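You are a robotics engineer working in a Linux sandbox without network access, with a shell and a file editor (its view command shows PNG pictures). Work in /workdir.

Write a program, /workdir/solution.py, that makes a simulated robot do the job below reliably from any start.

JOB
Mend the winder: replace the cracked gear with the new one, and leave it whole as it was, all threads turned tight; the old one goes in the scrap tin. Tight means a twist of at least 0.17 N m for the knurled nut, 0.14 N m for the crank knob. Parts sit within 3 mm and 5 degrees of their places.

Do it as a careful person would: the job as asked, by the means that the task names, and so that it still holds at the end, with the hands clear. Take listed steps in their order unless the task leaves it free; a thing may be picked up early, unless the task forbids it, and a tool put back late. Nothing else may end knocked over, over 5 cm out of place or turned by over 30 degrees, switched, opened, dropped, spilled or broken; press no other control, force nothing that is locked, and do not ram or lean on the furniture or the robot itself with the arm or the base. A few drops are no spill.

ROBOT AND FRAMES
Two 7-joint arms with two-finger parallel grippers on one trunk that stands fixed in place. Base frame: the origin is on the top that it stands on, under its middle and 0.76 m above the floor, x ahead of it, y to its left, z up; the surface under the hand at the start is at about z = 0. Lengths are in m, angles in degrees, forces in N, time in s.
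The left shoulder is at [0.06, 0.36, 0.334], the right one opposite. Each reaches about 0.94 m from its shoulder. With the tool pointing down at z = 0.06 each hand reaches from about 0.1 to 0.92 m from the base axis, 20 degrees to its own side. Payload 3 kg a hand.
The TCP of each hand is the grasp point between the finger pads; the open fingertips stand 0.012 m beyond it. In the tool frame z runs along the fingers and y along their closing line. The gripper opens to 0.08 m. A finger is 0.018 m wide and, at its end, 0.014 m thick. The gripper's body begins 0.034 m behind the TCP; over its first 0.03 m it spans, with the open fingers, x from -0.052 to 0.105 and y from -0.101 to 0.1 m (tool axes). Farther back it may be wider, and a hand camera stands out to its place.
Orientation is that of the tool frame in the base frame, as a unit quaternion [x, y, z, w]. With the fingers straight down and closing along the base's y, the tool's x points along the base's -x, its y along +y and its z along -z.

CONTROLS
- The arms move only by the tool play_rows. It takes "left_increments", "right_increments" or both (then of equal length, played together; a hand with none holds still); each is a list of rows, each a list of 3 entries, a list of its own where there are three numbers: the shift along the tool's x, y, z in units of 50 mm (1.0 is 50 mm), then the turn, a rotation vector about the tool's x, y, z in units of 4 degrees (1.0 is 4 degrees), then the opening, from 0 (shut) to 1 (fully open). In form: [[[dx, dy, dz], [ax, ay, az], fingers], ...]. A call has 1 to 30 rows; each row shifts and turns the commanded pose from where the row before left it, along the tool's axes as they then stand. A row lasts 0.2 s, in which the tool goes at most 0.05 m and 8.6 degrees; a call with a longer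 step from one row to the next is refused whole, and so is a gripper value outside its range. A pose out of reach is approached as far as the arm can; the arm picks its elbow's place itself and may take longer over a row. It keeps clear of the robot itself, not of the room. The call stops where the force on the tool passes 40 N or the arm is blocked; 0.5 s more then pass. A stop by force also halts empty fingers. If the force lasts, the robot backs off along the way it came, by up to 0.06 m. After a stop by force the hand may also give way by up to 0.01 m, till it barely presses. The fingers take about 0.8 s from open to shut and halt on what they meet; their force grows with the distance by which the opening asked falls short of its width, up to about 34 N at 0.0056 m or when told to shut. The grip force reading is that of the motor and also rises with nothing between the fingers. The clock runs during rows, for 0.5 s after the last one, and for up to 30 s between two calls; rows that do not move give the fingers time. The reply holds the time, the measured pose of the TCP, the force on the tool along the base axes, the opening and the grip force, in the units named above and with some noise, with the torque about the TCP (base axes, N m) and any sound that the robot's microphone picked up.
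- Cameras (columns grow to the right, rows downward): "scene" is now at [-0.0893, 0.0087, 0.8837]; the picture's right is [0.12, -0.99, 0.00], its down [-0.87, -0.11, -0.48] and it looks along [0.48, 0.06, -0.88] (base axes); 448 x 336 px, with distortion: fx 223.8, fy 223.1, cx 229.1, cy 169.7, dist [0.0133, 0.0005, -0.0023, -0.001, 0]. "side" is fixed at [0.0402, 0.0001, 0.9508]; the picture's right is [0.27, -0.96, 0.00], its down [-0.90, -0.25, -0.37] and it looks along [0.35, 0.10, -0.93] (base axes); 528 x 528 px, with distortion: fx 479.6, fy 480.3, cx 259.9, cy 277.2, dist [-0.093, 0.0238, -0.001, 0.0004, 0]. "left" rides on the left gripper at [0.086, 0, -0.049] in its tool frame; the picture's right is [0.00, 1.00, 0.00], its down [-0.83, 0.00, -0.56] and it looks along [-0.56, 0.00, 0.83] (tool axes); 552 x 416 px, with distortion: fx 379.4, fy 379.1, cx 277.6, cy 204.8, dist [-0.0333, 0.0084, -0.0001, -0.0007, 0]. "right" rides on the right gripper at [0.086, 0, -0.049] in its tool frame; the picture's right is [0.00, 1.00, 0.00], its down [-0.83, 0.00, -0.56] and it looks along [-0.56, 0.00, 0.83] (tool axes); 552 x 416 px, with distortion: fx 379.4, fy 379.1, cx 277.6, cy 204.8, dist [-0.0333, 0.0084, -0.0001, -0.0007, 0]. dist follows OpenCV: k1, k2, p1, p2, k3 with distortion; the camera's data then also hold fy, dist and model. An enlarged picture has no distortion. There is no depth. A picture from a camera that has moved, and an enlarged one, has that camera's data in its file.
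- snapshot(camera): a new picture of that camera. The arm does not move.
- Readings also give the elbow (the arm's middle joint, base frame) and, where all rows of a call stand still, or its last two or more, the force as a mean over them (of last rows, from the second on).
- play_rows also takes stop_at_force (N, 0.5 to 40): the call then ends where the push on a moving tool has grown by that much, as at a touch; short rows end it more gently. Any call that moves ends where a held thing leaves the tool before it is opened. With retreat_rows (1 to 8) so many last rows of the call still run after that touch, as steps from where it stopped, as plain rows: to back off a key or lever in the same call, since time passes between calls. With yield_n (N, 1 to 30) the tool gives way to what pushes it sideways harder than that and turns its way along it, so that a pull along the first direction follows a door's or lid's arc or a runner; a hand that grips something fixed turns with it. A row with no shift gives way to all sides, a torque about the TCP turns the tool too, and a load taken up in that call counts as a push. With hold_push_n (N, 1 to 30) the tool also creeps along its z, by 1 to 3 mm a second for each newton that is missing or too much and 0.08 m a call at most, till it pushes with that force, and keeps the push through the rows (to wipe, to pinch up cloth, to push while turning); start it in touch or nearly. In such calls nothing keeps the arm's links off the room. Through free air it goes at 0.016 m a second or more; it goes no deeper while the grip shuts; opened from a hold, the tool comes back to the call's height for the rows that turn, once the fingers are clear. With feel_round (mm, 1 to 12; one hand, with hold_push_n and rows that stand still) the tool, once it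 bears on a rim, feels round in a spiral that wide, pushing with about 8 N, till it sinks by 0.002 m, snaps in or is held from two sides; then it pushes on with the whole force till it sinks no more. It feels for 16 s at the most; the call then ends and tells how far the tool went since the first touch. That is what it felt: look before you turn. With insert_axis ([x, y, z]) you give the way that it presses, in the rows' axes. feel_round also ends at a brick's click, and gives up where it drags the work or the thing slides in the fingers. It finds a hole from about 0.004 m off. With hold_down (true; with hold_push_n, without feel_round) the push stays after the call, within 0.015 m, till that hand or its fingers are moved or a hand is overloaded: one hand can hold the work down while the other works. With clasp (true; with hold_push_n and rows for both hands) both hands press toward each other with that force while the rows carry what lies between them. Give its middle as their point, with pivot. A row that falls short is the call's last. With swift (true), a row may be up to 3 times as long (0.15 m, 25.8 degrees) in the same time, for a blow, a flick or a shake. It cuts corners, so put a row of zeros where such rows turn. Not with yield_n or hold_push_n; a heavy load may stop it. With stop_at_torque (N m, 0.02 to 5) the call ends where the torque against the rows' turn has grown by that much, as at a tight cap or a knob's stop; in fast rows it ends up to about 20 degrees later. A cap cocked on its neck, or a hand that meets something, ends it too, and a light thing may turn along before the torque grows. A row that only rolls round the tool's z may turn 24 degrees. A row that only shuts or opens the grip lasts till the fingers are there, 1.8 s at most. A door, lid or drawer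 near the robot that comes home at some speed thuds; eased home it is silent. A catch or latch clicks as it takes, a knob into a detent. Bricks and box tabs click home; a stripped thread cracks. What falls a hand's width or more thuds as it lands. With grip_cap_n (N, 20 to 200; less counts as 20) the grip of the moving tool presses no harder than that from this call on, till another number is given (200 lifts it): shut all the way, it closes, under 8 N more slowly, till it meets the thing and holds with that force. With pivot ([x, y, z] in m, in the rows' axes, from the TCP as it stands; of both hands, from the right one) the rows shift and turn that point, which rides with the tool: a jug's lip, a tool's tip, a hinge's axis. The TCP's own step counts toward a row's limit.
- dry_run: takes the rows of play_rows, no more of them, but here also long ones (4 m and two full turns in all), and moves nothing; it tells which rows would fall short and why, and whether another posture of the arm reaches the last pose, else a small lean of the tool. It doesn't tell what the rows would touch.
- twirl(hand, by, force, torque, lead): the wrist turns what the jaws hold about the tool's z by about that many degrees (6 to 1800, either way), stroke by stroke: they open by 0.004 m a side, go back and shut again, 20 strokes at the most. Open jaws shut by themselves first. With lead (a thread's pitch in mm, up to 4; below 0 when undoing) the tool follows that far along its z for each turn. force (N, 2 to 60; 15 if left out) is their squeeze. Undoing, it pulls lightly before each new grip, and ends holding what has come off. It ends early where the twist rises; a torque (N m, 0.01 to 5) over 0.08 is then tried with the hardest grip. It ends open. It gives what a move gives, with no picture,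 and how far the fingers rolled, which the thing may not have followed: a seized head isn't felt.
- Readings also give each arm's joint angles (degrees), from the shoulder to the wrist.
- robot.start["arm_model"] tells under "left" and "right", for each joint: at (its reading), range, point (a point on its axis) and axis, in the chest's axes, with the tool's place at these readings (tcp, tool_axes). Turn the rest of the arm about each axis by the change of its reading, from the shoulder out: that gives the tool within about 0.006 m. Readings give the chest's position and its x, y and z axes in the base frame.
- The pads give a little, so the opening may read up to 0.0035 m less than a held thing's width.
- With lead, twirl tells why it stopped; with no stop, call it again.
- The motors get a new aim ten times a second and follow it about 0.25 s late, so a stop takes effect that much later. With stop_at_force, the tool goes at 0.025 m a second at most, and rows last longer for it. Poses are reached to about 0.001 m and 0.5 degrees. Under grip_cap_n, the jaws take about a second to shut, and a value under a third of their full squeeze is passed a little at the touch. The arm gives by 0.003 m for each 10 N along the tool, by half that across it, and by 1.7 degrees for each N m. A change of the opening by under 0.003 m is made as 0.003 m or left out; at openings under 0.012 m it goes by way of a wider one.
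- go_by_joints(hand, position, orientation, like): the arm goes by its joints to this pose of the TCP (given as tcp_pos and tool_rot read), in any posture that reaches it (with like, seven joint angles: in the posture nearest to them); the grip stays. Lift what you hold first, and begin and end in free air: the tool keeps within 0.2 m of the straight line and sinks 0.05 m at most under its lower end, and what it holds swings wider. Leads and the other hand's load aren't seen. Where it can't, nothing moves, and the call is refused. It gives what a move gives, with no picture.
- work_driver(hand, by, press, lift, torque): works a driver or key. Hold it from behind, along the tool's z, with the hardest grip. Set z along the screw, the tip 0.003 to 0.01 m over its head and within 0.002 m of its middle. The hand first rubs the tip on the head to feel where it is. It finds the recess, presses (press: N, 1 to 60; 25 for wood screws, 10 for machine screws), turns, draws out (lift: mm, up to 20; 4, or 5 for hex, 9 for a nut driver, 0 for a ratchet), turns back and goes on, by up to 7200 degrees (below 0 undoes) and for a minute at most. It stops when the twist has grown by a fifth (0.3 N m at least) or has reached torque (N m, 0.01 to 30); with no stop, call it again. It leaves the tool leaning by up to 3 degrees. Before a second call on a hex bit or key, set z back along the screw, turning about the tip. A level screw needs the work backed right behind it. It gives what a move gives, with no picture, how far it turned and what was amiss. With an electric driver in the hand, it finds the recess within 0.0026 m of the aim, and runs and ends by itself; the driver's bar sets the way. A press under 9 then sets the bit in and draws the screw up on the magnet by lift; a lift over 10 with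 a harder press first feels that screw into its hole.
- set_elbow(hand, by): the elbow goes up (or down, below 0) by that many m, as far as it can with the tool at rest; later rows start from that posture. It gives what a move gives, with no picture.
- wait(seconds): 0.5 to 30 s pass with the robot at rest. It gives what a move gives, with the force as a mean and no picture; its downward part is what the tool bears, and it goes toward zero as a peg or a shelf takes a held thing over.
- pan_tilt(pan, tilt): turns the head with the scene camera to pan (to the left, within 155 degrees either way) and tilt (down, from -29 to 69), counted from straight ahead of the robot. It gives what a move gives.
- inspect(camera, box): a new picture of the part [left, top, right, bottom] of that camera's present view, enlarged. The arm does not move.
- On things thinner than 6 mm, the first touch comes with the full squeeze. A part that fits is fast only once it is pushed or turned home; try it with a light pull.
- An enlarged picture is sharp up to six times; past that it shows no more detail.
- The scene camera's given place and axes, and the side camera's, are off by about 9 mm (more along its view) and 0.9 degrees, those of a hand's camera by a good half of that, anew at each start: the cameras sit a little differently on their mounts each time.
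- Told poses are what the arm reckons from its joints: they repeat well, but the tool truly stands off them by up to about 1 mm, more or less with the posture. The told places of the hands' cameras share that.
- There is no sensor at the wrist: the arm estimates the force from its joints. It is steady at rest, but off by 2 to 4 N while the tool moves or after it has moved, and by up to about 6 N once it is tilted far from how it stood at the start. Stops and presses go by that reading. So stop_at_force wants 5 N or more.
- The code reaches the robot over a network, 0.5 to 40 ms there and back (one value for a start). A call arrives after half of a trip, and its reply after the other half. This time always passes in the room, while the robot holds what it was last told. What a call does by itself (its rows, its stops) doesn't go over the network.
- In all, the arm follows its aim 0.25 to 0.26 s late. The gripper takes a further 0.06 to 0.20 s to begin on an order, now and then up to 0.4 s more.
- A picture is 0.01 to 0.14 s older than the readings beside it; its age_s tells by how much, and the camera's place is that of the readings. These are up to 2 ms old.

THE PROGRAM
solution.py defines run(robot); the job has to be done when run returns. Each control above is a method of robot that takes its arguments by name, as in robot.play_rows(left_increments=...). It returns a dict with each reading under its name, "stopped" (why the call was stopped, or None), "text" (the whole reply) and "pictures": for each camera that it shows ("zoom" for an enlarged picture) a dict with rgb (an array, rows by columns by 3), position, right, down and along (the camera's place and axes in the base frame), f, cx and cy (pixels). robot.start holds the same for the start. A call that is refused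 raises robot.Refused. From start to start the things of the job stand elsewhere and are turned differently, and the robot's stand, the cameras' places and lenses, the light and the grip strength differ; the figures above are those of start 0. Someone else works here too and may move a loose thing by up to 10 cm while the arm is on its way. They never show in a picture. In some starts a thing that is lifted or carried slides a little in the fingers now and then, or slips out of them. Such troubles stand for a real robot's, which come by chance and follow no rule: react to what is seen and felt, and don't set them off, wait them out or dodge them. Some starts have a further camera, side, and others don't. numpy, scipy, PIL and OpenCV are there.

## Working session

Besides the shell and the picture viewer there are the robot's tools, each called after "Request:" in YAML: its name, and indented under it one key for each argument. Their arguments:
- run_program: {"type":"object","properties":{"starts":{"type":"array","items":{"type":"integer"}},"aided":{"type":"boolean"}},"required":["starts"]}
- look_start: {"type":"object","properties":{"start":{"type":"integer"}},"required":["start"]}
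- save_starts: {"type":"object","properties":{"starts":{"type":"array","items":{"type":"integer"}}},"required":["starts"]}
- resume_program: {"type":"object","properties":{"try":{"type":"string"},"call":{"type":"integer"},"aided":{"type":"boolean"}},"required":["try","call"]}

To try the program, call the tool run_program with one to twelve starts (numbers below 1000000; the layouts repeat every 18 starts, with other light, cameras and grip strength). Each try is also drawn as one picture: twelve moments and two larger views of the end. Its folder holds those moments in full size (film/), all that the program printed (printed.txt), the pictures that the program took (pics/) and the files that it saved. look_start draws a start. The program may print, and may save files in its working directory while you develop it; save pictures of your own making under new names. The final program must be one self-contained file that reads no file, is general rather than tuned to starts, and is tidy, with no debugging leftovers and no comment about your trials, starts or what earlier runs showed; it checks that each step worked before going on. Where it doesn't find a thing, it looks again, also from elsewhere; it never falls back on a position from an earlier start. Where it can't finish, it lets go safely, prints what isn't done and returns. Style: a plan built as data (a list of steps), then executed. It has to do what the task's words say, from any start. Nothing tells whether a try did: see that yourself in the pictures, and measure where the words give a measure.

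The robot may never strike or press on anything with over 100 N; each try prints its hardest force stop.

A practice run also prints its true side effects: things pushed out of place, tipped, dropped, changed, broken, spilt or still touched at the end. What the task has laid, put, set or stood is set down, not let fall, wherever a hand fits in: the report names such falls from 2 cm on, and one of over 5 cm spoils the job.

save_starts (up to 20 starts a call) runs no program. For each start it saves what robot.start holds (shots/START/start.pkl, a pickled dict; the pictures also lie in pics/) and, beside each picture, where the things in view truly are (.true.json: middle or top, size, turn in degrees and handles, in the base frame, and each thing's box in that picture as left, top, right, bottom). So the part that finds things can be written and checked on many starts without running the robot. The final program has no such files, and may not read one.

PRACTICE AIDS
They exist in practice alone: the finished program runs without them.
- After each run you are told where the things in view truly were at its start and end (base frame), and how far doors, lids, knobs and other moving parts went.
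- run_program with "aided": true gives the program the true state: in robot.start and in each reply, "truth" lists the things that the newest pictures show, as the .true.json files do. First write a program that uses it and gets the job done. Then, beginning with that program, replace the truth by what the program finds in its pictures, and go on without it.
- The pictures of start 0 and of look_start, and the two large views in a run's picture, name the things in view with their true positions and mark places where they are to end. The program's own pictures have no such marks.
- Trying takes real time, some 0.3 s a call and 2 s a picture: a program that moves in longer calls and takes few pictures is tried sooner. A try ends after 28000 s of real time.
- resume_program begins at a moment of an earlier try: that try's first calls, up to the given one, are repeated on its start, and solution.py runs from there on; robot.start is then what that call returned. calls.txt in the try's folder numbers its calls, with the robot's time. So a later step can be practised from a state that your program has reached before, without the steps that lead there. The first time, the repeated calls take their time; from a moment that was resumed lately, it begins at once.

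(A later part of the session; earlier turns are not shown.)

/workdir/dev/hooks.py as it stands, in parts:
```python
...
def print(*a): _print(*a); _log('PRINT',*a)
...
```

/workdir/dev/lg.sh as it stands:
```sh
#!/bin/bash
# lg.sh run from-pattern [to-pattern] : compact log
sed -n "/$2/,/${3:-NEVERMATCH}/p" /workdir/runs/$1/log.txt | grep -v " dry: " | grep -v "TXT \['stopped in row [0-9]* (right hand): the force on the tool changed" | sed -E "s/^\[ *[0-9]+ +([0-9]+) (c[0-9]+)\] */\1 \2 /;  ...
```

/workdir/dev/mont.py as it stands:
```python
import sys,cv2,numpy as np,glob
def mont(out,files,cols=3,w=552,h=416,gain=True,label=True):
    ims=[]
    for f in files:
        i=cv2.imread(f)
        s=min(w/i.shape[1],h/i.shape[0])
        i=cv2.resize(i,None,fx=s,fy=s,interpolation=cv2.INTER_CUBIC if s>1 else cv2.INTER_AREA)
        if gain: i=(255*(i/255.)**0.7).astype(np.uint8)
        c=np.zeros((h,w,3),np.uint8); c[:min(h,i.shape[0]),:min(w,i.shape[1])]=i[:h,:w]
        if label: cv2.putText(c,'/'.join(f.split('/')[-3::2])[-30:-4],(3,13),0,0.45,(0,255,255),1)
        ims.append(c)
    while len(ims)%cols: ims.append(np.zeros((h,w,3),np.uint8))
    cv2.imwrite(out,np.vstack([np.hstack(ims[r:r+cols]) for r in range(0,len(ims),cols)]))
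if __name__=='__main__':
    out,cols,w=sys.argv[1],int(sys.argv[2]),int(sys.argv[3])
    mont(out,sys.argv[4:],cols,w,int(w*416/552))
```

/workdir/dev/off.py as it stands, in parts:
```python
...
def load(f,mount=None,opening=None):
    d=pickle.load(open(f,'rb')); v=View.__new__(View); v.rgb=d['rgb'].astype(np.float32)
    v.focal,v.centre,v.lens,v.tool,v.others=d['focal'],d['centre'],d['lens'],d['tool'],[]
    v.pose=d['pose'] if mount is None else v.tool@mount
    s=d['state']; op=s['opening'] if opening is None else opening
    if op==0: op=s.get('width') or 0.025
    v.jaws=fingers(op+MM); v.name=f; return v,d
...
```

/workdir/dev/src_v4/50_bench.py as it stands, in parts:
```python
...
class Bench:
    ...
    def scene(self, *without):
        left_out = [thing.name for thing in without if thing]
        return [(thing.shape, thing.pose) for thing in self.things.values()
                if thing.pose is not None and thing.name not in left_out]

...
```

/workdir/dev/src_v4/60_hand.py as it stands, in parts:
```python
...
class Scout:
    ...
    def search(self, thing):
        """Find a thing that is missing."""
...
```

```bash
cd /workdir && cat > dev/sl.sh <<'EOF'
#!/bin/bash
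# sl.sh run from-pattern count : log without moves
W=${W:-190} /workdir/dev/lg.sh $1 "$2" | grep -v "TXT \['stops so\|^[0-9]* c[0-9]* play \| firm " | sed -E "s/ base d \[[^]]*\] y[-0-9.]*//" | awk '{k=$0; sub(/^[0-9]+ c[0-9]+ /,"",k); if (k!=p) print; p=k}' | head -${3:-20} | tail -n +${4:-1}
EOF
chmod +x dev/sl.sh; dev/sl.sh 031_start42 "STEP 19" 34
```

```text
1537 c945 === STEP 19 put on knob
1548 c950 114_crank_pin OK sup [0.58, 0.89] [355.3 128.7 69.6] y0.0 d [0.4 0.8 0.2] y-0.0 l0.1
1552 c954 115_knob OK sup [0.71] [501.4 7.4 8.4] y120.0 d [-0.5 -0.2 0.] y0.0 TRUE [0.501, 0.008, 0.018] y32.0 t0 [0.008, 0.027]
1556 c958 116_hand_knob sup 0.78 shift [-0.05 0.2 0.09] turn [-0.33 0.18 0.] TRUE [0.501, 0.007, 0.018] y32.0 t0 [0.008, 0.027]
1560 c961 TXT ['heard: thud']
1560 c961 DROPPED knob row 6 of 14 at [410.7 83.1 119.3 0. -0.2]
1560 c961 PRINT put on knob: dropped on purpose
1575 c972 117_out2_knob NOT SEEN [(92, 0.23), (7, 0.16), (14, 0.09), (164, 0.07)] [404.7 105.2 47.] y-179.9 l92.5 mid [412.56 105.25 46.72] U TRUE [0.454, 0.039, 0.018] y33.0 t0 [0.008, 0.02
1592 c975 118_scan_knob [('[453.3 37.8 24.3] y180.0 l180.0', 0.37), ('[455.3 37.8 8.5] y0.0', 0.37), ('[399.2 -65. 20.9] y174.2 l90.0', 0.32), ('[415.2 -65. 23.8] y174.2 l90.0', 0.31)] TRUE 
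1627 c984 119_out2_knob OK [(0, 0.67), (177, 0.43), (177, 0.43), (60, 0.32)] [454.1 39.2 8.4] y0.0 l0.5 mid [454.15 39.17 16.34] U TRUE [0.454, 0.039, 0.018] y33.0 t0 [0.008, 0.027]
1627 c985 ROUND knob [454.2 39.2 15.4 30. 0.] w24.5 left 0
1644 c989 120_knob OK sup [0.72] [454.9 39.6 7.9] y-0.0 l0.5 d [0.8 0.3 -0.6] y-0.0 l0.4 TRUE [0.454, 0.039, 0.018] y33.0 t0 [0.008, 0.027]
1644 c990 ROUND knob [454.9 39.5 14.9 30. 0.] w24.5 left 0
1650 c993 121_hand_knob sup 0.83 shift [-0.46 -0.62 0.5] turn [-0.14 0.05 0.] TRUE [0.454, 0.04, 0.018] y33.0 t0 [0.008, 0.027]
1653 c999 122_hand_knob sup 0.88 shift [-0.02 0.07 0.04] turn [0.16 -0.02 -0.] TRUE [0.486, 0.007, 0.048] y4.0 t0 [0.039, 0.058]
1670 c1010 123_out2_knob NOT SEEN [(0, 0.5), (0, 0.49), (149, 0.24), (90, 0.2)] [486.1 7.2 8.7] y0.0 l0.1 mid [486.08 7.16 16.57] U TRUE [0.472, 0.063, 0.018] y-3.0 t0 [0.008, 0.027]
1670 c1010 PRINT put on knob: the knob is not to be seen where it should be
1696 c1020 124_out2_knob NOT SEEN [(47, 0.1), (129, 0.1), (126, 0.08), (30, 0.06)] [505.8 -17.8 19.2] y-12.2 l47.4 mid [502.13 -20.99 23.99] U TRUE [0.466, 0.086, 0.018] y-5.0 t0 [0.008, 0.0
1709 c1023 125_scan_knob [('[465.7 73.9 20.9] y92.9 l90.0', 0.48), ('[467.3 85.8 8.5] y0.0', 0.45), ('[465.3 83.8 24.3] y180.0 l180.0', 0.43), ('[464.1 85.6 20.9] y-81.3 l90.0', 0.42)] TRUE 
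1746 c1032 126_out2_knob OK [(0, 0.64), (177, 0.4), (122, 0.34), (144, 0.32)] [466.5 85.9 8.6] y0.0 l0.2 mid [466.55 85.94 16.47] U TRUE [0.466, 0.086, 0.018] y-5.0 t0 [0.008, 0.027]
1746 c1033 ROUND knob [466.6 85.9 15.6 210. 0.] w24.5 left 0
1759 c1037 127_knob OK sup [0.68] [466.2 85.8 8.4] y0.0 l0.3 d [-0.3 -0.2 -0.2] y0.0 l0.5 TRUE [0.466, 0.086, 0.018] y-5.0 t0 [0.008, 0.027]
1759 c1038 ROUND knob [466.2 85.8 15.4 210. 0.] w24.5 left 0
1765 c1041 128_hand_knob sup 0.75 shift [0.23 0.42 -0.03] turn [0.17 0.15 -0.] TRUE [0.466, 0.086, 0.018] y-5.0 t0 [0.008, 0.027]
1774 c1048 129_hand_knob sup 0.85 shift [-0.53 -0.29 -0.21] turn [-0.33 0.41 -0.] TRUE [0.487, 0.007, 0.047] y146.0 t0 [0.038, 0.057]
1791 c1059 130_out2_knob OK [(0, 0.61), (0, 0.59), (178, 0.44), (106, 0.27)] [487.2 6.3 8.6] y-0.0 l0.7 mid [487.25 6.39 16.48] U TRUE [0.487, 0.007, 0.018] y145.0 t0 [0.008, 0.027]
1810 c1064 131_crank_pin OK sup [0.6, 0.89] [355.3 128.9 69.8] y0.0 d [-0.1 0.2 0.2] y-0.0
1814 c1068 132_knob OK sup [0.67] [487.1 6.5 8.5] y-0.0 d [-0.1 0.2 0.] y0.0 TRUE [0.487, 0.007, 0.018] y145.0 t0 [0.008, 0.027]
1819 c1072 133_hand_knob sup 0.76 shift [-0.2 -0.23 0.2] turn [0.04 -0.06 -0.] TRUE [0.487, 0.007, 0.018] y145.0 t0 [0.008, 0.027]
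1824 c1076 134_hand_knob sup 0.83 shift [0.36 -0.03 -0.21] turn [-0.04 -0.05 0.] TRUE [0.354, 0.129, 0.102] y145.0 t0 [0.092, 0.111]
1836 c1084 135_knob OK sup [0.64, 0.66] [355.1 128.8 76.3] y0.0 d [0.2 -0.1 -0.] y120.0 TRUE [0.355, 0.129, 0.085] y144.0 t0 [0.075, 0.094]
1836 c1084 === STEP 20 screw home knob
1838 c1087 136_knob OK sup [0.65, 0.65] [355.3 128.8 76.4] y0.0 d [0.1 -0. 0.] y-0.0 TRUE [0.355, 0.129, 0.085] y144.0 t0 [0.075, 0.094]
1897 c1100 TWIST 0.11
```

```bash
cd /workdir && dev/sl.sh 031_start42 "STEP 20" 26 3; ls runs/031_start42/ | grep jpg | sed -n '/^137/,/^150/p' | tr '\n' ' '
```

```text
1897 c1100 TWIST 0.11
1901 c1102 TWIST 0.18
1905 c1104 TWIST 0.19
1912 c1108 TWIST 0.25
1915 c1111 137_knob NOT SEEN sup [0.5, 0.49] [353.9 128.8 76.4] y0.0 d [-1.3 0. 0.1] y-0.0 TRUE [0.355, 0.129, 0.08] y26.0 t0 [0.07, 0.089]
1915 c1111 PRINT screw home knob: the knob is not to be seen where it should be
1927 c1118 PRINT screw home knob: the winder is nowhere to be seen
1944 c1133 138_out2_knob OK [(0, 0.65), (0, 0.65), (0, 0.65), (166, 0.38), (111, 0.24)] [355.4 128.9 70.5] y0.0 l0.3 mid [355.44 128.83 78.4] M TRUE [0.355, 0.129, 0.08] y26.0 t0 [0.07, 0.08
1963 c1136 139_knob NOT SEEN sup [0.54, 0.42] [354.9 129.4 71.2] y0.0 d [-0.5 0.6 0.] y-0.0 TRUE [0.355, 0.129, 0.08] y26.0 t0 [0.07, 0.089]
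1963 c1136 PRINT screw home knob: the knob is not to be seen where it should be
1981 c1149 140_out2_knob OK [(0, 0.61), (0, 0.6), (0, 0.6), (157, 0.33), (116, 0.27)] [355.5 128.8 70.8] y0.2 l0.4 mid [355.46 128.81 78.67] M TRUE [0.355, 0.129, 0.08] y26.0 t0 [0.07, 0.089
2000 c1152 141_knob NOT SEEN sup [0.5, 0.46] [354.5 129.2 71.2] y0.2 d [-0.9 0.4 0.] y-0.0 TRUE [0.355, 0.129, 0.08] y26.0 t0 [0.07, 0.089]
2000 c1152 PRINT screw home knob: the knob is not to be seen where it should be
2019 c1165 142_out2_knob OK [(0, 0.68), (0, 0.68), (0, 0.68), (161, 0.37), (88, 0.26)] [355.5 128.8 70.5] y0.2 l0.3 mid [355.5 128.77 78.4] M TRUE [0.355, 0.129, 0.08] y26.0 t0 [0.07, 0.089]
2038 c1168 143_knob NOT SEEN sup [0.55, 0.43] [355.3 129.8 71.2] y0.2 d [-0.2 1. 0.] y-0.0 TRUE [0.355, 0.129, 0.08] y26.0 t0 [0.07, 0.089]
2038 c1168 PRINT screw home knob: the knob is not to be seen where it should be
2057 c1181 144_out2_knob OK [(0, 0.65), (0, 0.65), (0, 0.65), (161, 0.38), (119, 0.3)] [355.3 128.8 70.6] y-0.0 l0.3 mid [355.22 128.76 78.53] M TRUE [0.355, 0.129, 0.08] y26.0 t0 [0.07, 0.0
2076 c1184 145_knob NOT SEEN sup [0.58, 0.45] [355.4 129.4 71.2] y-0.0 d [0.2 0.6 0.] y-0.0 TRUE [0.355, 0.129, 0.08] y26.0 t0 [0.07, 0.089]
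2076 c1184 PRINT screw home knob: the knob is not to be seen where it should be
2082 c1188 PRINT screw home knob: the winder is nowhere to be seen
2088 c1194 === STAND DOWN
2091 c1196 PRINT not done: screw home knob, put on cone, turn back crank, withdraw
137_knob.jpg 138_out0_knob.jpg 138_out1_knob.jpg 138_out2_knob.jpg 139_knob.jpg 140_out0_knob.jpg 140_out1_knob.jpg 140_out2_knob.jpg 141_knob.jpg 142_out0_knob.jpg 142_out1_knob.jpg 142_out2_knob.jpg 143_knob.jpg 144_out0_knob.jpg 144_out1_knob.jpg 144_out2_knob.jpg 145_knob.jpg 
```

```bash
cd /workdir && python3 dev/mont.py /tmp/m.png 2 552 runs/031_start42/{136_knob,137_knob,139_knob,143_knob}.jpg
```

```text
(no output)
```

View /tmp/m.png

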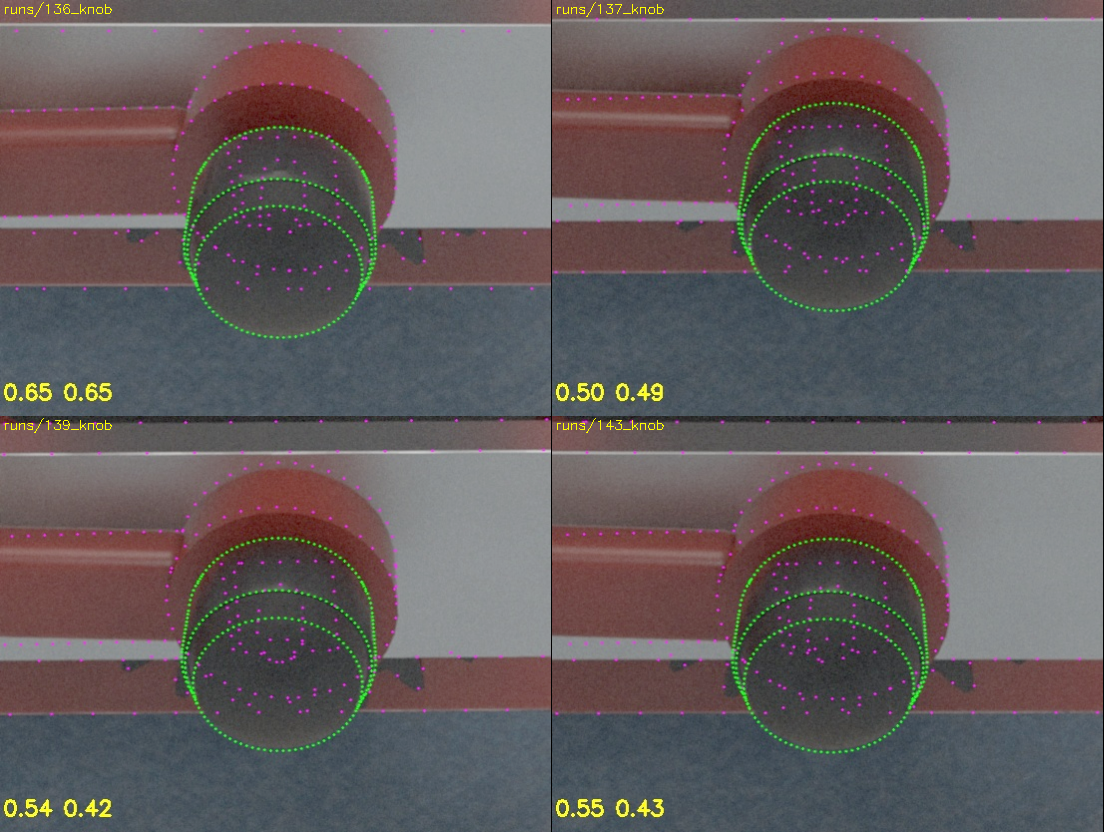

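```bash
cd /workdir && cat > dev/sup.py <<'EOF'
import re,sys,glob,collections,numpy as np
R=collections.defaultdict(list); Fa=collections.defaultdict(list)
for f in sorted(sum([glob.glob('/workdir/runs/%s_start*/log.txt'%a) for a in sys.argv[1:]],[])):
    for l in open(f):
        m=re.search(r'\] (\d+)_(out2_)?([a-z_]+) (OK|NOT SEEN) (?:sup \[([^\]]*)\]|\[\(\d+, ([\d.]+)\))(.*)',l)
        if not m: continue
        sup=float(m[6]) if m[2] else float(m[5].split(',')[-1]); key=('out ' if m[2] else '')+m[3]
        if not m[2] and ',' in m[5]: R['register'].append(float(m[5].split(',')[0]))
        t=re.search(r'TRUE \[([^\]]*)\]',l); p=re.search(r'mid \[([^\]]*)\]',l) if m[2] else re.search(r'\[([^\]]*)\]',m[7])
        true=True
        if t:
            d=np.linalg.norm(np.array(eval(t[1]))[:2]*1e3-np.array(p[1].split(),float)[:2]); true=d<(12 if m[2] else 50 if m[3] in('crank','cone') else 12)
        (R if true else Fa)[key].append(sup)
for k in sorted(R): print('%-18s true n=%d low %s   false high %s'%(k,len(R[k]),np.sort(R[k])[:7],np.sort(Fa[k])[::-1][:4]))
EOF
python3 dev/sup.py 031; dev/sl.sh 031_start50 "STEP 21" 12
```

```text
base               true n=10 low [0.5  0.64 0.66 0.67 0.68 0.68 0.68]   false high []
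cone               true n=48 low [0.57 0.58 0.65 0.73 0.74 0.79 0.8 ]   false high []
cracked_gear       true n=18 low [0.72 0.76 0.8  0.81 0.83 0.83 0.83]   false high []
crank              true n=44 low [0.75 0.76 0.81 0.84 0.87 0.87 0.89]   false high [0.3  0.18]
crank_pin          true n=6 low [0.85 0.85 0.89 0.89 0.9  1.  ]   false high []
idler_pin          true n=9 low [0.77 0.8  0.86 0.86 0.87 0.87 0.87]   false high []
knob               true n=47 low [0.42 0.43 0.45 0.46 0.49 0.59 0.65]   false high []
large_gear         true n=10 low [0.68 0.75 0.75 0.75 0.8  0.81 0.81]   false high []
left_nut           true n=48 low [0.83 0.84 0.85 0.86 0.89 0.89 0.89]   false high []
left_stud          true n=19 low [0.69 0.71 0.72 0.75 0.75 0.82 0.82]   false high []
new_gear           true n=32 low [0.35 0.85 0.9  0.9  0.91 0.92 0.92]   false high []
out cone           true n=18 low [0.58 0.67 0.67 0.72 0.72 0.73 0.75]   false high [0.64 0.64 0.62 0.6 ]
out cracked_gear   true n=4 low [0.82 0.85 0.86 0.87]   false high [0.27 0.23]
out crank          true n=17 low [0.63 0.66 0.73 0.78 0.78 0.79 0.81]   false high [0.68 0.28 0.28 0.28]
out knob           true n=13 low [0.61 0.61 0.64 0.65 0.65 0.67 0.67]   false high [0.5  0.36 0.35 0.35]
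out left_nut       true n=12 low [0.25 0.71 0.77 0.83 0.84 0.86 0.88]   false high [0.23 0.16]
out new_gear       true n=7 low [0.85 0.86 0.92 0.94 0.94 0.94 0.95]   false high [0.35 0.28 0.19]
out plate          true n=18 low [0.59 0.71 0.73 0.82 0.87 0.87 0.9 ]   false high [0.59 0.54 0.53 0.5 ]
out right_nut      true n=5 low [0.33 0.86 0.94 0.95 0.97]   false high [0.29 0.21]
plate              true n=34 low [0.81 0.83 0.87 0.88 0.89 0.9  0.9 ]   false high [0.65 0.64 0.54 0.34]
register           true n=222 low [0.3  0.32 0.33 0.33 0.35 0.36 0.38]   false high []
right_nut          true n=54 low [0.88 0.89 0.9  0.91 0.91 0.91 0.92]   false high []
right_stud         true n=22 low [0.67 0.67 0.74 0.77 0.84 0.87 0.92]   false high []
small_gear         true n=5 low [0.64 0.73 0.75 0.82 0.82]   false high []
tin                true n=22 low [0.61 0.72 0.75 0.77 0.79 0.79 0.8 ]   false high []
1273 c676 === STEP 21 put on cone
1276 c680 107_small_gear OK sup [0.79, 0.82] [353.4 143.7 23.5] y-0.2 d [0.1 0.6 -0.1] y-0.3 l0.1 TRUE [0.354, 0.143, 0.047] y-90.0 t0 [0.024, 0.069]
1281 c684 108_cone OK sup [0.92] [484.7 195.3 7.5] y19.8 d [0.3 -0.1 0.] y-0.0 TRUE [0.485, 0.195, 0.056] y-70.0 t0 [0.008, 0.103]
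1286 c688 109_hand_cone sup 0.99 shift [-0.56 -0.02 0.81] turn [0.01 -0.03 0.] TRUE [0.484, 0.195, 0.056] y-70.0 t0 [0.008, 0.103]
1292 c692 110_hand_cone sup 1.00 shift [-0.02 -0.01 0.] turn [0.02 0.03 -0.] TRUE [0.353, 0.144, 0.128] y-90.0 t0 [0.081, 0.176]
1297 c695 111_cone OK sup [0.62, 0.94] [352.8 144.3 56.7] y-0.2 d [-0.7 0.5 0.2] y-0.0 TRUE [0.353, 0.144, 0.105] y-90.0 t0 [0.057, 0.152]
1297 c695 PRINT put on cone: the cone is not in its place
1303 c699 112_cone OK sup [0.62, 0.95] [352.9 144.6 57.] y-0.2 d [0.1 0.4 0.3] y-0.0 TRUE [0.353, 0.144, 0.105] y-90.0 t0 [0.057, 0.152]
1309 c702 113_hand_cone sup 1.00 shift [-0.48 -0.7 0.5] turn [-0.5 -0.01 -0.] TRUE [0.353, 0.144, 0.105] y-90.0 t1 [0.057, 0.152]
1314 c708 114_hand_cone sup 0.99 shift [-0.01 0.02 -0.] turn [0.01 0.05 0.] TRUE [0.484, 0.194, 0.085] y-70.0 t0 [0.037, 0.133]
1319 c711 115_cone OK sup [0.93] [483.2 195.3 7.4] y19.9 d [-0.1 0.2 0.] y-0.0 TRUE [0.483, 0.195, 0.056] y-70.0 t0 [0.008, 0.103]
1322 c715 116_small_gear OK sup [0.82, 0.82] [353.1 143.8 23.4] y-0.3 d [-0.6 0.6 -0.1] y-0.1 TRUE [0.353, 0.143, 0.047] y-90.0 t0 [0.024, 0.069]
```

```bash
cd /workdir && W=210 dev/sl.sh 031_start49 "STEP 10" 22 4; python3 - <<'EOF'
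import json,glob
for f in sorted(glob.glob('/workdir/shots/*/pics/*scene.true.json'))[:36:3]:
    T=json.load(open(f)); T=T if isinstance(T,list) else T.get('things',T)
    b=[t for t in T if t['name']=='bridge plate'][0]; o=b.get('centre') or b.get('middle')
    for t in T:
        if 'leaflet' in t['name']: c=t.get('centre') or t.get('middle'); print(f.split('/')[3],[round((x-y)*1e3) for x,y in zip(c[:2],o[:2])],c[2],{k:v for k,v in t.items() if k not in('name','centre','box','middle')})
EOF
```

```text
476 c224 DROPPED plate row 2 of 10 at [270.9 79.2 98.9 89.8 -0.1]
476 c224 PRINT take off plate: dropped on purpose
493 c235 039_out2_plate OK [(114, 0.59), (114, 0.58)] [304.4 76.1 27.4] y172.1 l114.9 mid [299.9 76.35 25.32] U TRUE [0.307, 0.079, 0.037] y-94.0 t9 [0.024, 0.051]
493 c235 ROUND plate None
493 c235 ROUND plate left nut None
493 c235 ROUND plate crank None
493 c236 WAY OUT plate [-40. 0. 0.]
530 c252 040_out2_plate NOT SEEN [(79, 0.39), (21, 0.3)] [278.2 63.9 5.1] y-57.8 l79.6 mid [273.35 64.83 6.06] U TRUE [0.294, 0.078, 0.028] y-101.0 t19 [0.008, 0.049]
530 c252 PRINT take off plate: the plate is not to be seen where it should be
550 c261 041_out2_plate NOT SEEN [(79, 0.34), (11, 0.31)] [278.5 72.1 -1.8] y-48.4 l79.3 mid [273.67 73.04 -0.87] U TRUE [0.294, 0.078, 0.028] y-101.0 t19 [0.008, 0.049]
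565 c264 042_scan_plate [('[282.6 85.6 8.2] y-8.0', 0.2), ('[289.2 99.8 8.2] y172.0', 0.19), ('[264.6 -26.9 8.2] y-12.0', 0.17), ('[557.7 8.8 0.2] y-164.0', 0.15)] TRUE [0.294, 0.078, 0.028] y-101.0 t19 [0.008,
586 c273 043_out2_plate OK [(18, 0.97), (18, 0.86)] [295.6 78.7 23.6] y-12.5 l18.7 mid [293.97 78.69 28.35] U TRUE [0.294, 0.078, 0.028] y-101.0 t19 [0.008, 0.049]
586 c273 ROUND plate None
586 c273 ROUND plate left nut None
586 c274 WAY OUT plate [-40. 0. 0.]
623 c290 044_out2_plate NOT SEEN [(79, 0.35), (83, 0.3)] [283.1 72.9 40.5] y-61.6 l79.8 mid [278.29 73.65 41.43] U TRUE [0.29, 0.079, 0.027] y-100.0 t19 [0.008, 0.046]
623 c290 PRINT take off plate: the plate is not to be seen where it should be
643 c299 045_out2_plate NOT SEEN [(79, 0.37), (81, 0.33)] [276.6 71.3 6.8] y-47.5 l79.9 mid [271.72 72.12 7.69] U TRUE [0.29, 0.079, 0.027] y-100.0 t19 [0.008, 0.046]
658 c302 046_scan_plate [('[282.6 85.6 8.2] y-8.0', 0.22), ('[282.4 92.6 8.2] y-8.0', 0.2), ('[264.2 -12.9 8.2] y168.0', 0.18), ('[551.1 -5.3 0.2] y0.0', 0.15)] TRUE [0.29, 0.079, 0.027] y-100.0 t19 [0.008, 0.0
0 [304, -102] 0.133 {'size': [0.42, 0.193, 0.265], 'yaw': -90.0, 'tilt': 0, 'foot_top_z': [0.0, 0.265]}
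22 [302, -29] 0.133 {'size': [0.42, 0.193, 0.265], 'yaw': -91.0, 'tilt': 0, 'foot_top_z': [0.0, 0.265]}
25 [307, -30] 0.133 {'size': [0.42, 0.193, 0.265], 'yaw': -88.0, 'tilt': 0, 'foot_top_z': [0.0, 0.265]}
28 [311, -53] 0.133 {'size': [0.42, 0.193, 0.265], 'yaw': -90.0, 'tilt': 0, 'foot_top_z': [0.0, 0.265]}
```

```bash
cd /workdir && W=200 dev/lg.sh 031_start5 "DROPPED cone" | grep -v "TXT \['stops so\| firm " | awk '/PRINT put on cone: stopped/{c++} c<1' | grep -v "play [0-9]* at" | sed -E "s/ base d \[[^]]*\] y[-0-9.]*//" | tail -n +3 | head -24; W=200 dev/lg.sh 031_start5 "DROPPED cone" | grep -B4 -A3 "PRINT put on cone: stopped" | grep -v "TXT \['stops so" | head -7;  echo; dev/sl.sh 031_start48 "DROPPED" 18 3
```

```text
1254 c598 100_out2_cone OK [(95, 0.81), (27, 0.18), (28, 0.14), (21, 0.13)] [458.8 220.7 49.2] y51.1 l95.5 mid [420.69 199.64 47.65] U TRUE [0.421, 0.194, 0.045] y-53.0 t95 [-0.011, 0.102]
1254 c599 ROUND cone [417.8 192.5 44.5 34.5 -12.] w39.0 left 33
1254 c600 ROUND cone [417.8 192.5 44.5 34.5 -12.] w39.0 left 33
1276 c603 101_cone OK sup [0.88] [458.8 220.7 49.7] y50.6 l95.6 d [-0.5 -0.1 -0.1] y-0.0 l0.2 TRUE [0.421, 0.194, 0.045] y-53.0 t95 [-0.011, 0.102]
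1276 c604 ROUND cone [417.8 192.6 44.8 34.5 -12.] w39.0 left 34
1281 c605 play 16 sf8 at [417.8 192.6 44.8 34.6 -12.3] e [0. 0.1 -0. 0.2 -0.3] F [0.1 -0.7 -0.3] Mz 0.27 op 0.05 0.1 J [80. -22. 10.]
1282 c606 play 1 cap200 at [418. 192.6 44.8 34.6 -11.8] e [0.2 0. 0.1 0.2 0.2] F [-0.3 -0.4 -0.2] Mz 0.26 op 0.0379 36.6 J [80. -21. 9.]
1282 c607 102_hand_cone sup 0.44 shift [-1.19 0. -1.28] turn [-0.01 0.86 0.09] TRUE [0.421, 0.194, 0.045] y-53.0 t95 [-0.011, 0.102]
1284 c608 play 4 sf15 at [418. 192.6 60.4 34.6 -11.8] e [0.2 0. -0.3 0.2 0.2] F [0.1 -0.6 -2.2] Mz 0.1 op 0.0379 36.2 J [80. -22. 10.]
1294 c669 TXT ['stopped in row 2 (right hand): the force on the tool passed its limit at 40 N (the readings are from after the']
1282 c607 102_hand_cone sup 0.44 shift [-1.19 0. -1.28] turn [-0.01 0.86 0.09] TRUE [0.421, 0.194, 0.045] y-53.0 t95 [-0.011, 0.102]
1284 c608 play 4 sf15 at [418. 192.6 60.4 34.6 -11.8] e [0.2 0. -0.3 0.2 0.2] F [0.1 -0.6 -2.2] Mz 0.1 op 0.0379 36.2 J [80. -22. 10.]
1294 c669 TXT ['stopped in row 2 (right hand): the force on the tool passed its limit at 40 N (the readings are from after the']
1294 c669 play 32 at [509.5 239.2 101.9 199.7 48.6] e [0.1 0.5 12.9 -0.4 -1.4] F [-1. -0.1 -1.7] Mz 0.09 op 0.0379 37.3 J [85. -40. -68.]
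1294 c669 PRINT put on cone: stopped in row 2 (right hand): the force on the tool passed its limit at 40 N (the readings are from after the stop); the commanded pose is now the measured one
1295 c670 play 3 at [510.4 238.8 102.2 199.5 48.7] e [0.9 -0.4 0.3 -0.2 0.1] F [-0.7 -0.3 -1.6] Mz 0.09 op 0.0379 36.7 J [84. -40. -68.]
1296 c671 play 4 sf15 at [510.4 238.4 117.6 199.5 48.8] e [0.9 -0.8 -0.3 -0.1 0.2] F [-1.3 0. -3.] Mz -0.11 op 0.0379 36.9 J [84. -38. -72.]

79 c62 016_out2_cone OK [(72, 0.64), (69, 0.36), (32, 0.18), (24, 0.16)] [469.9 176.6 41.] y-169.3 l72.6 mid [424.38 175.27 46.26] U TRUE [0.482, 0.178, 0.038] y-79.0 t107 [-0.025, 0.1]
79 c63 ROUND cone [390. 169.9 66.1 4.8 -26.] w35.5 left 0
98 c68 017_cone OK sup [0.57] [469.8 176.7 41.4] y-169.1 l73.2 d [-0.4 -0.1 0.2] y0.0 l0.6 TRUE [0.482, 0.178, 0.038] y-79.0 t107 [-0.025, 0.1]
98 c69 ROUND cone [389.6 170.3 65.7 4.6 -26.] w36.0 left 0
104 c71 PRINT take off cone: the fingers did not shut on the cone
117 c81 018_out2_cone OK [(72, 0.6), (72, 0.6), (61, 0.26), (15, 0.14)] [469.9 176.5 41.] y-165.4 l72.7 mid [424.37 175.12 46.1] U TRUE [0.482, 0.178, 0.038] y-79.0 t107 [-0.025, 0.1]
117 c82 ROUND cone [390. 169.6 68.1 184.9 48.] w35.5 left 0
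134 c86 019_cone OK sup [0.65] [470.5 176.8 41.7] y-165.5 l72.5 d [-0.9 -0.3 -0.3] y-0.0 l0.2 TRUE [0.482, 0.178, 0.038] y-79.0 t107 [-0.025, 0.1]
134 c87 ROUND cone [390.6 170.1 68.1 184.8 48.] w35.5 left 0
139 c89 PRINT take off cone: the fingers did not shut on the cone
154 c99 020_out2_cone OK [(72, 0.64), (72, 0.63), (23, 0.16), (38, 0.16)] [469.7 176.5 41.2] y-168.3 l72.6 mid [424.19 175.15 46.49] U TRUE [0.482, 0.178, 0.038] y-79.0 t107 [-0.025, 0.1]
154 c100 ROUND cone [399.2 170.6 62.5 4.8 -26.] w37.0 left 0
170 c104 021_cone OK sup [0.58] [469.7 176.8 41.4] y-168.0 l73.3 d [-0.2 -0.3 0.] y-0.0 l0.7 TRUE [0.482, 0.178, 0.038] y-79.0 t107 [-0.025, 0.1]
170 c105 ROUND cone [398.9 170.7 61.8 4.9 -26.] w37.0 left 0
175 c107 PRINT take off cone: the fingers did not shut on the cone
189 c117 022_out2_cone OK [(72, 0.62), (72, 0.62), (63, 0.24), (23, 0.16)] [469.9 176.5 41.1] y-168.3 l72.6 mid [424.41 175.18 46.3] U TRUE [0.482, 0.178, 0.038] y-79.0 t107 [-0.025, 0.1]
```

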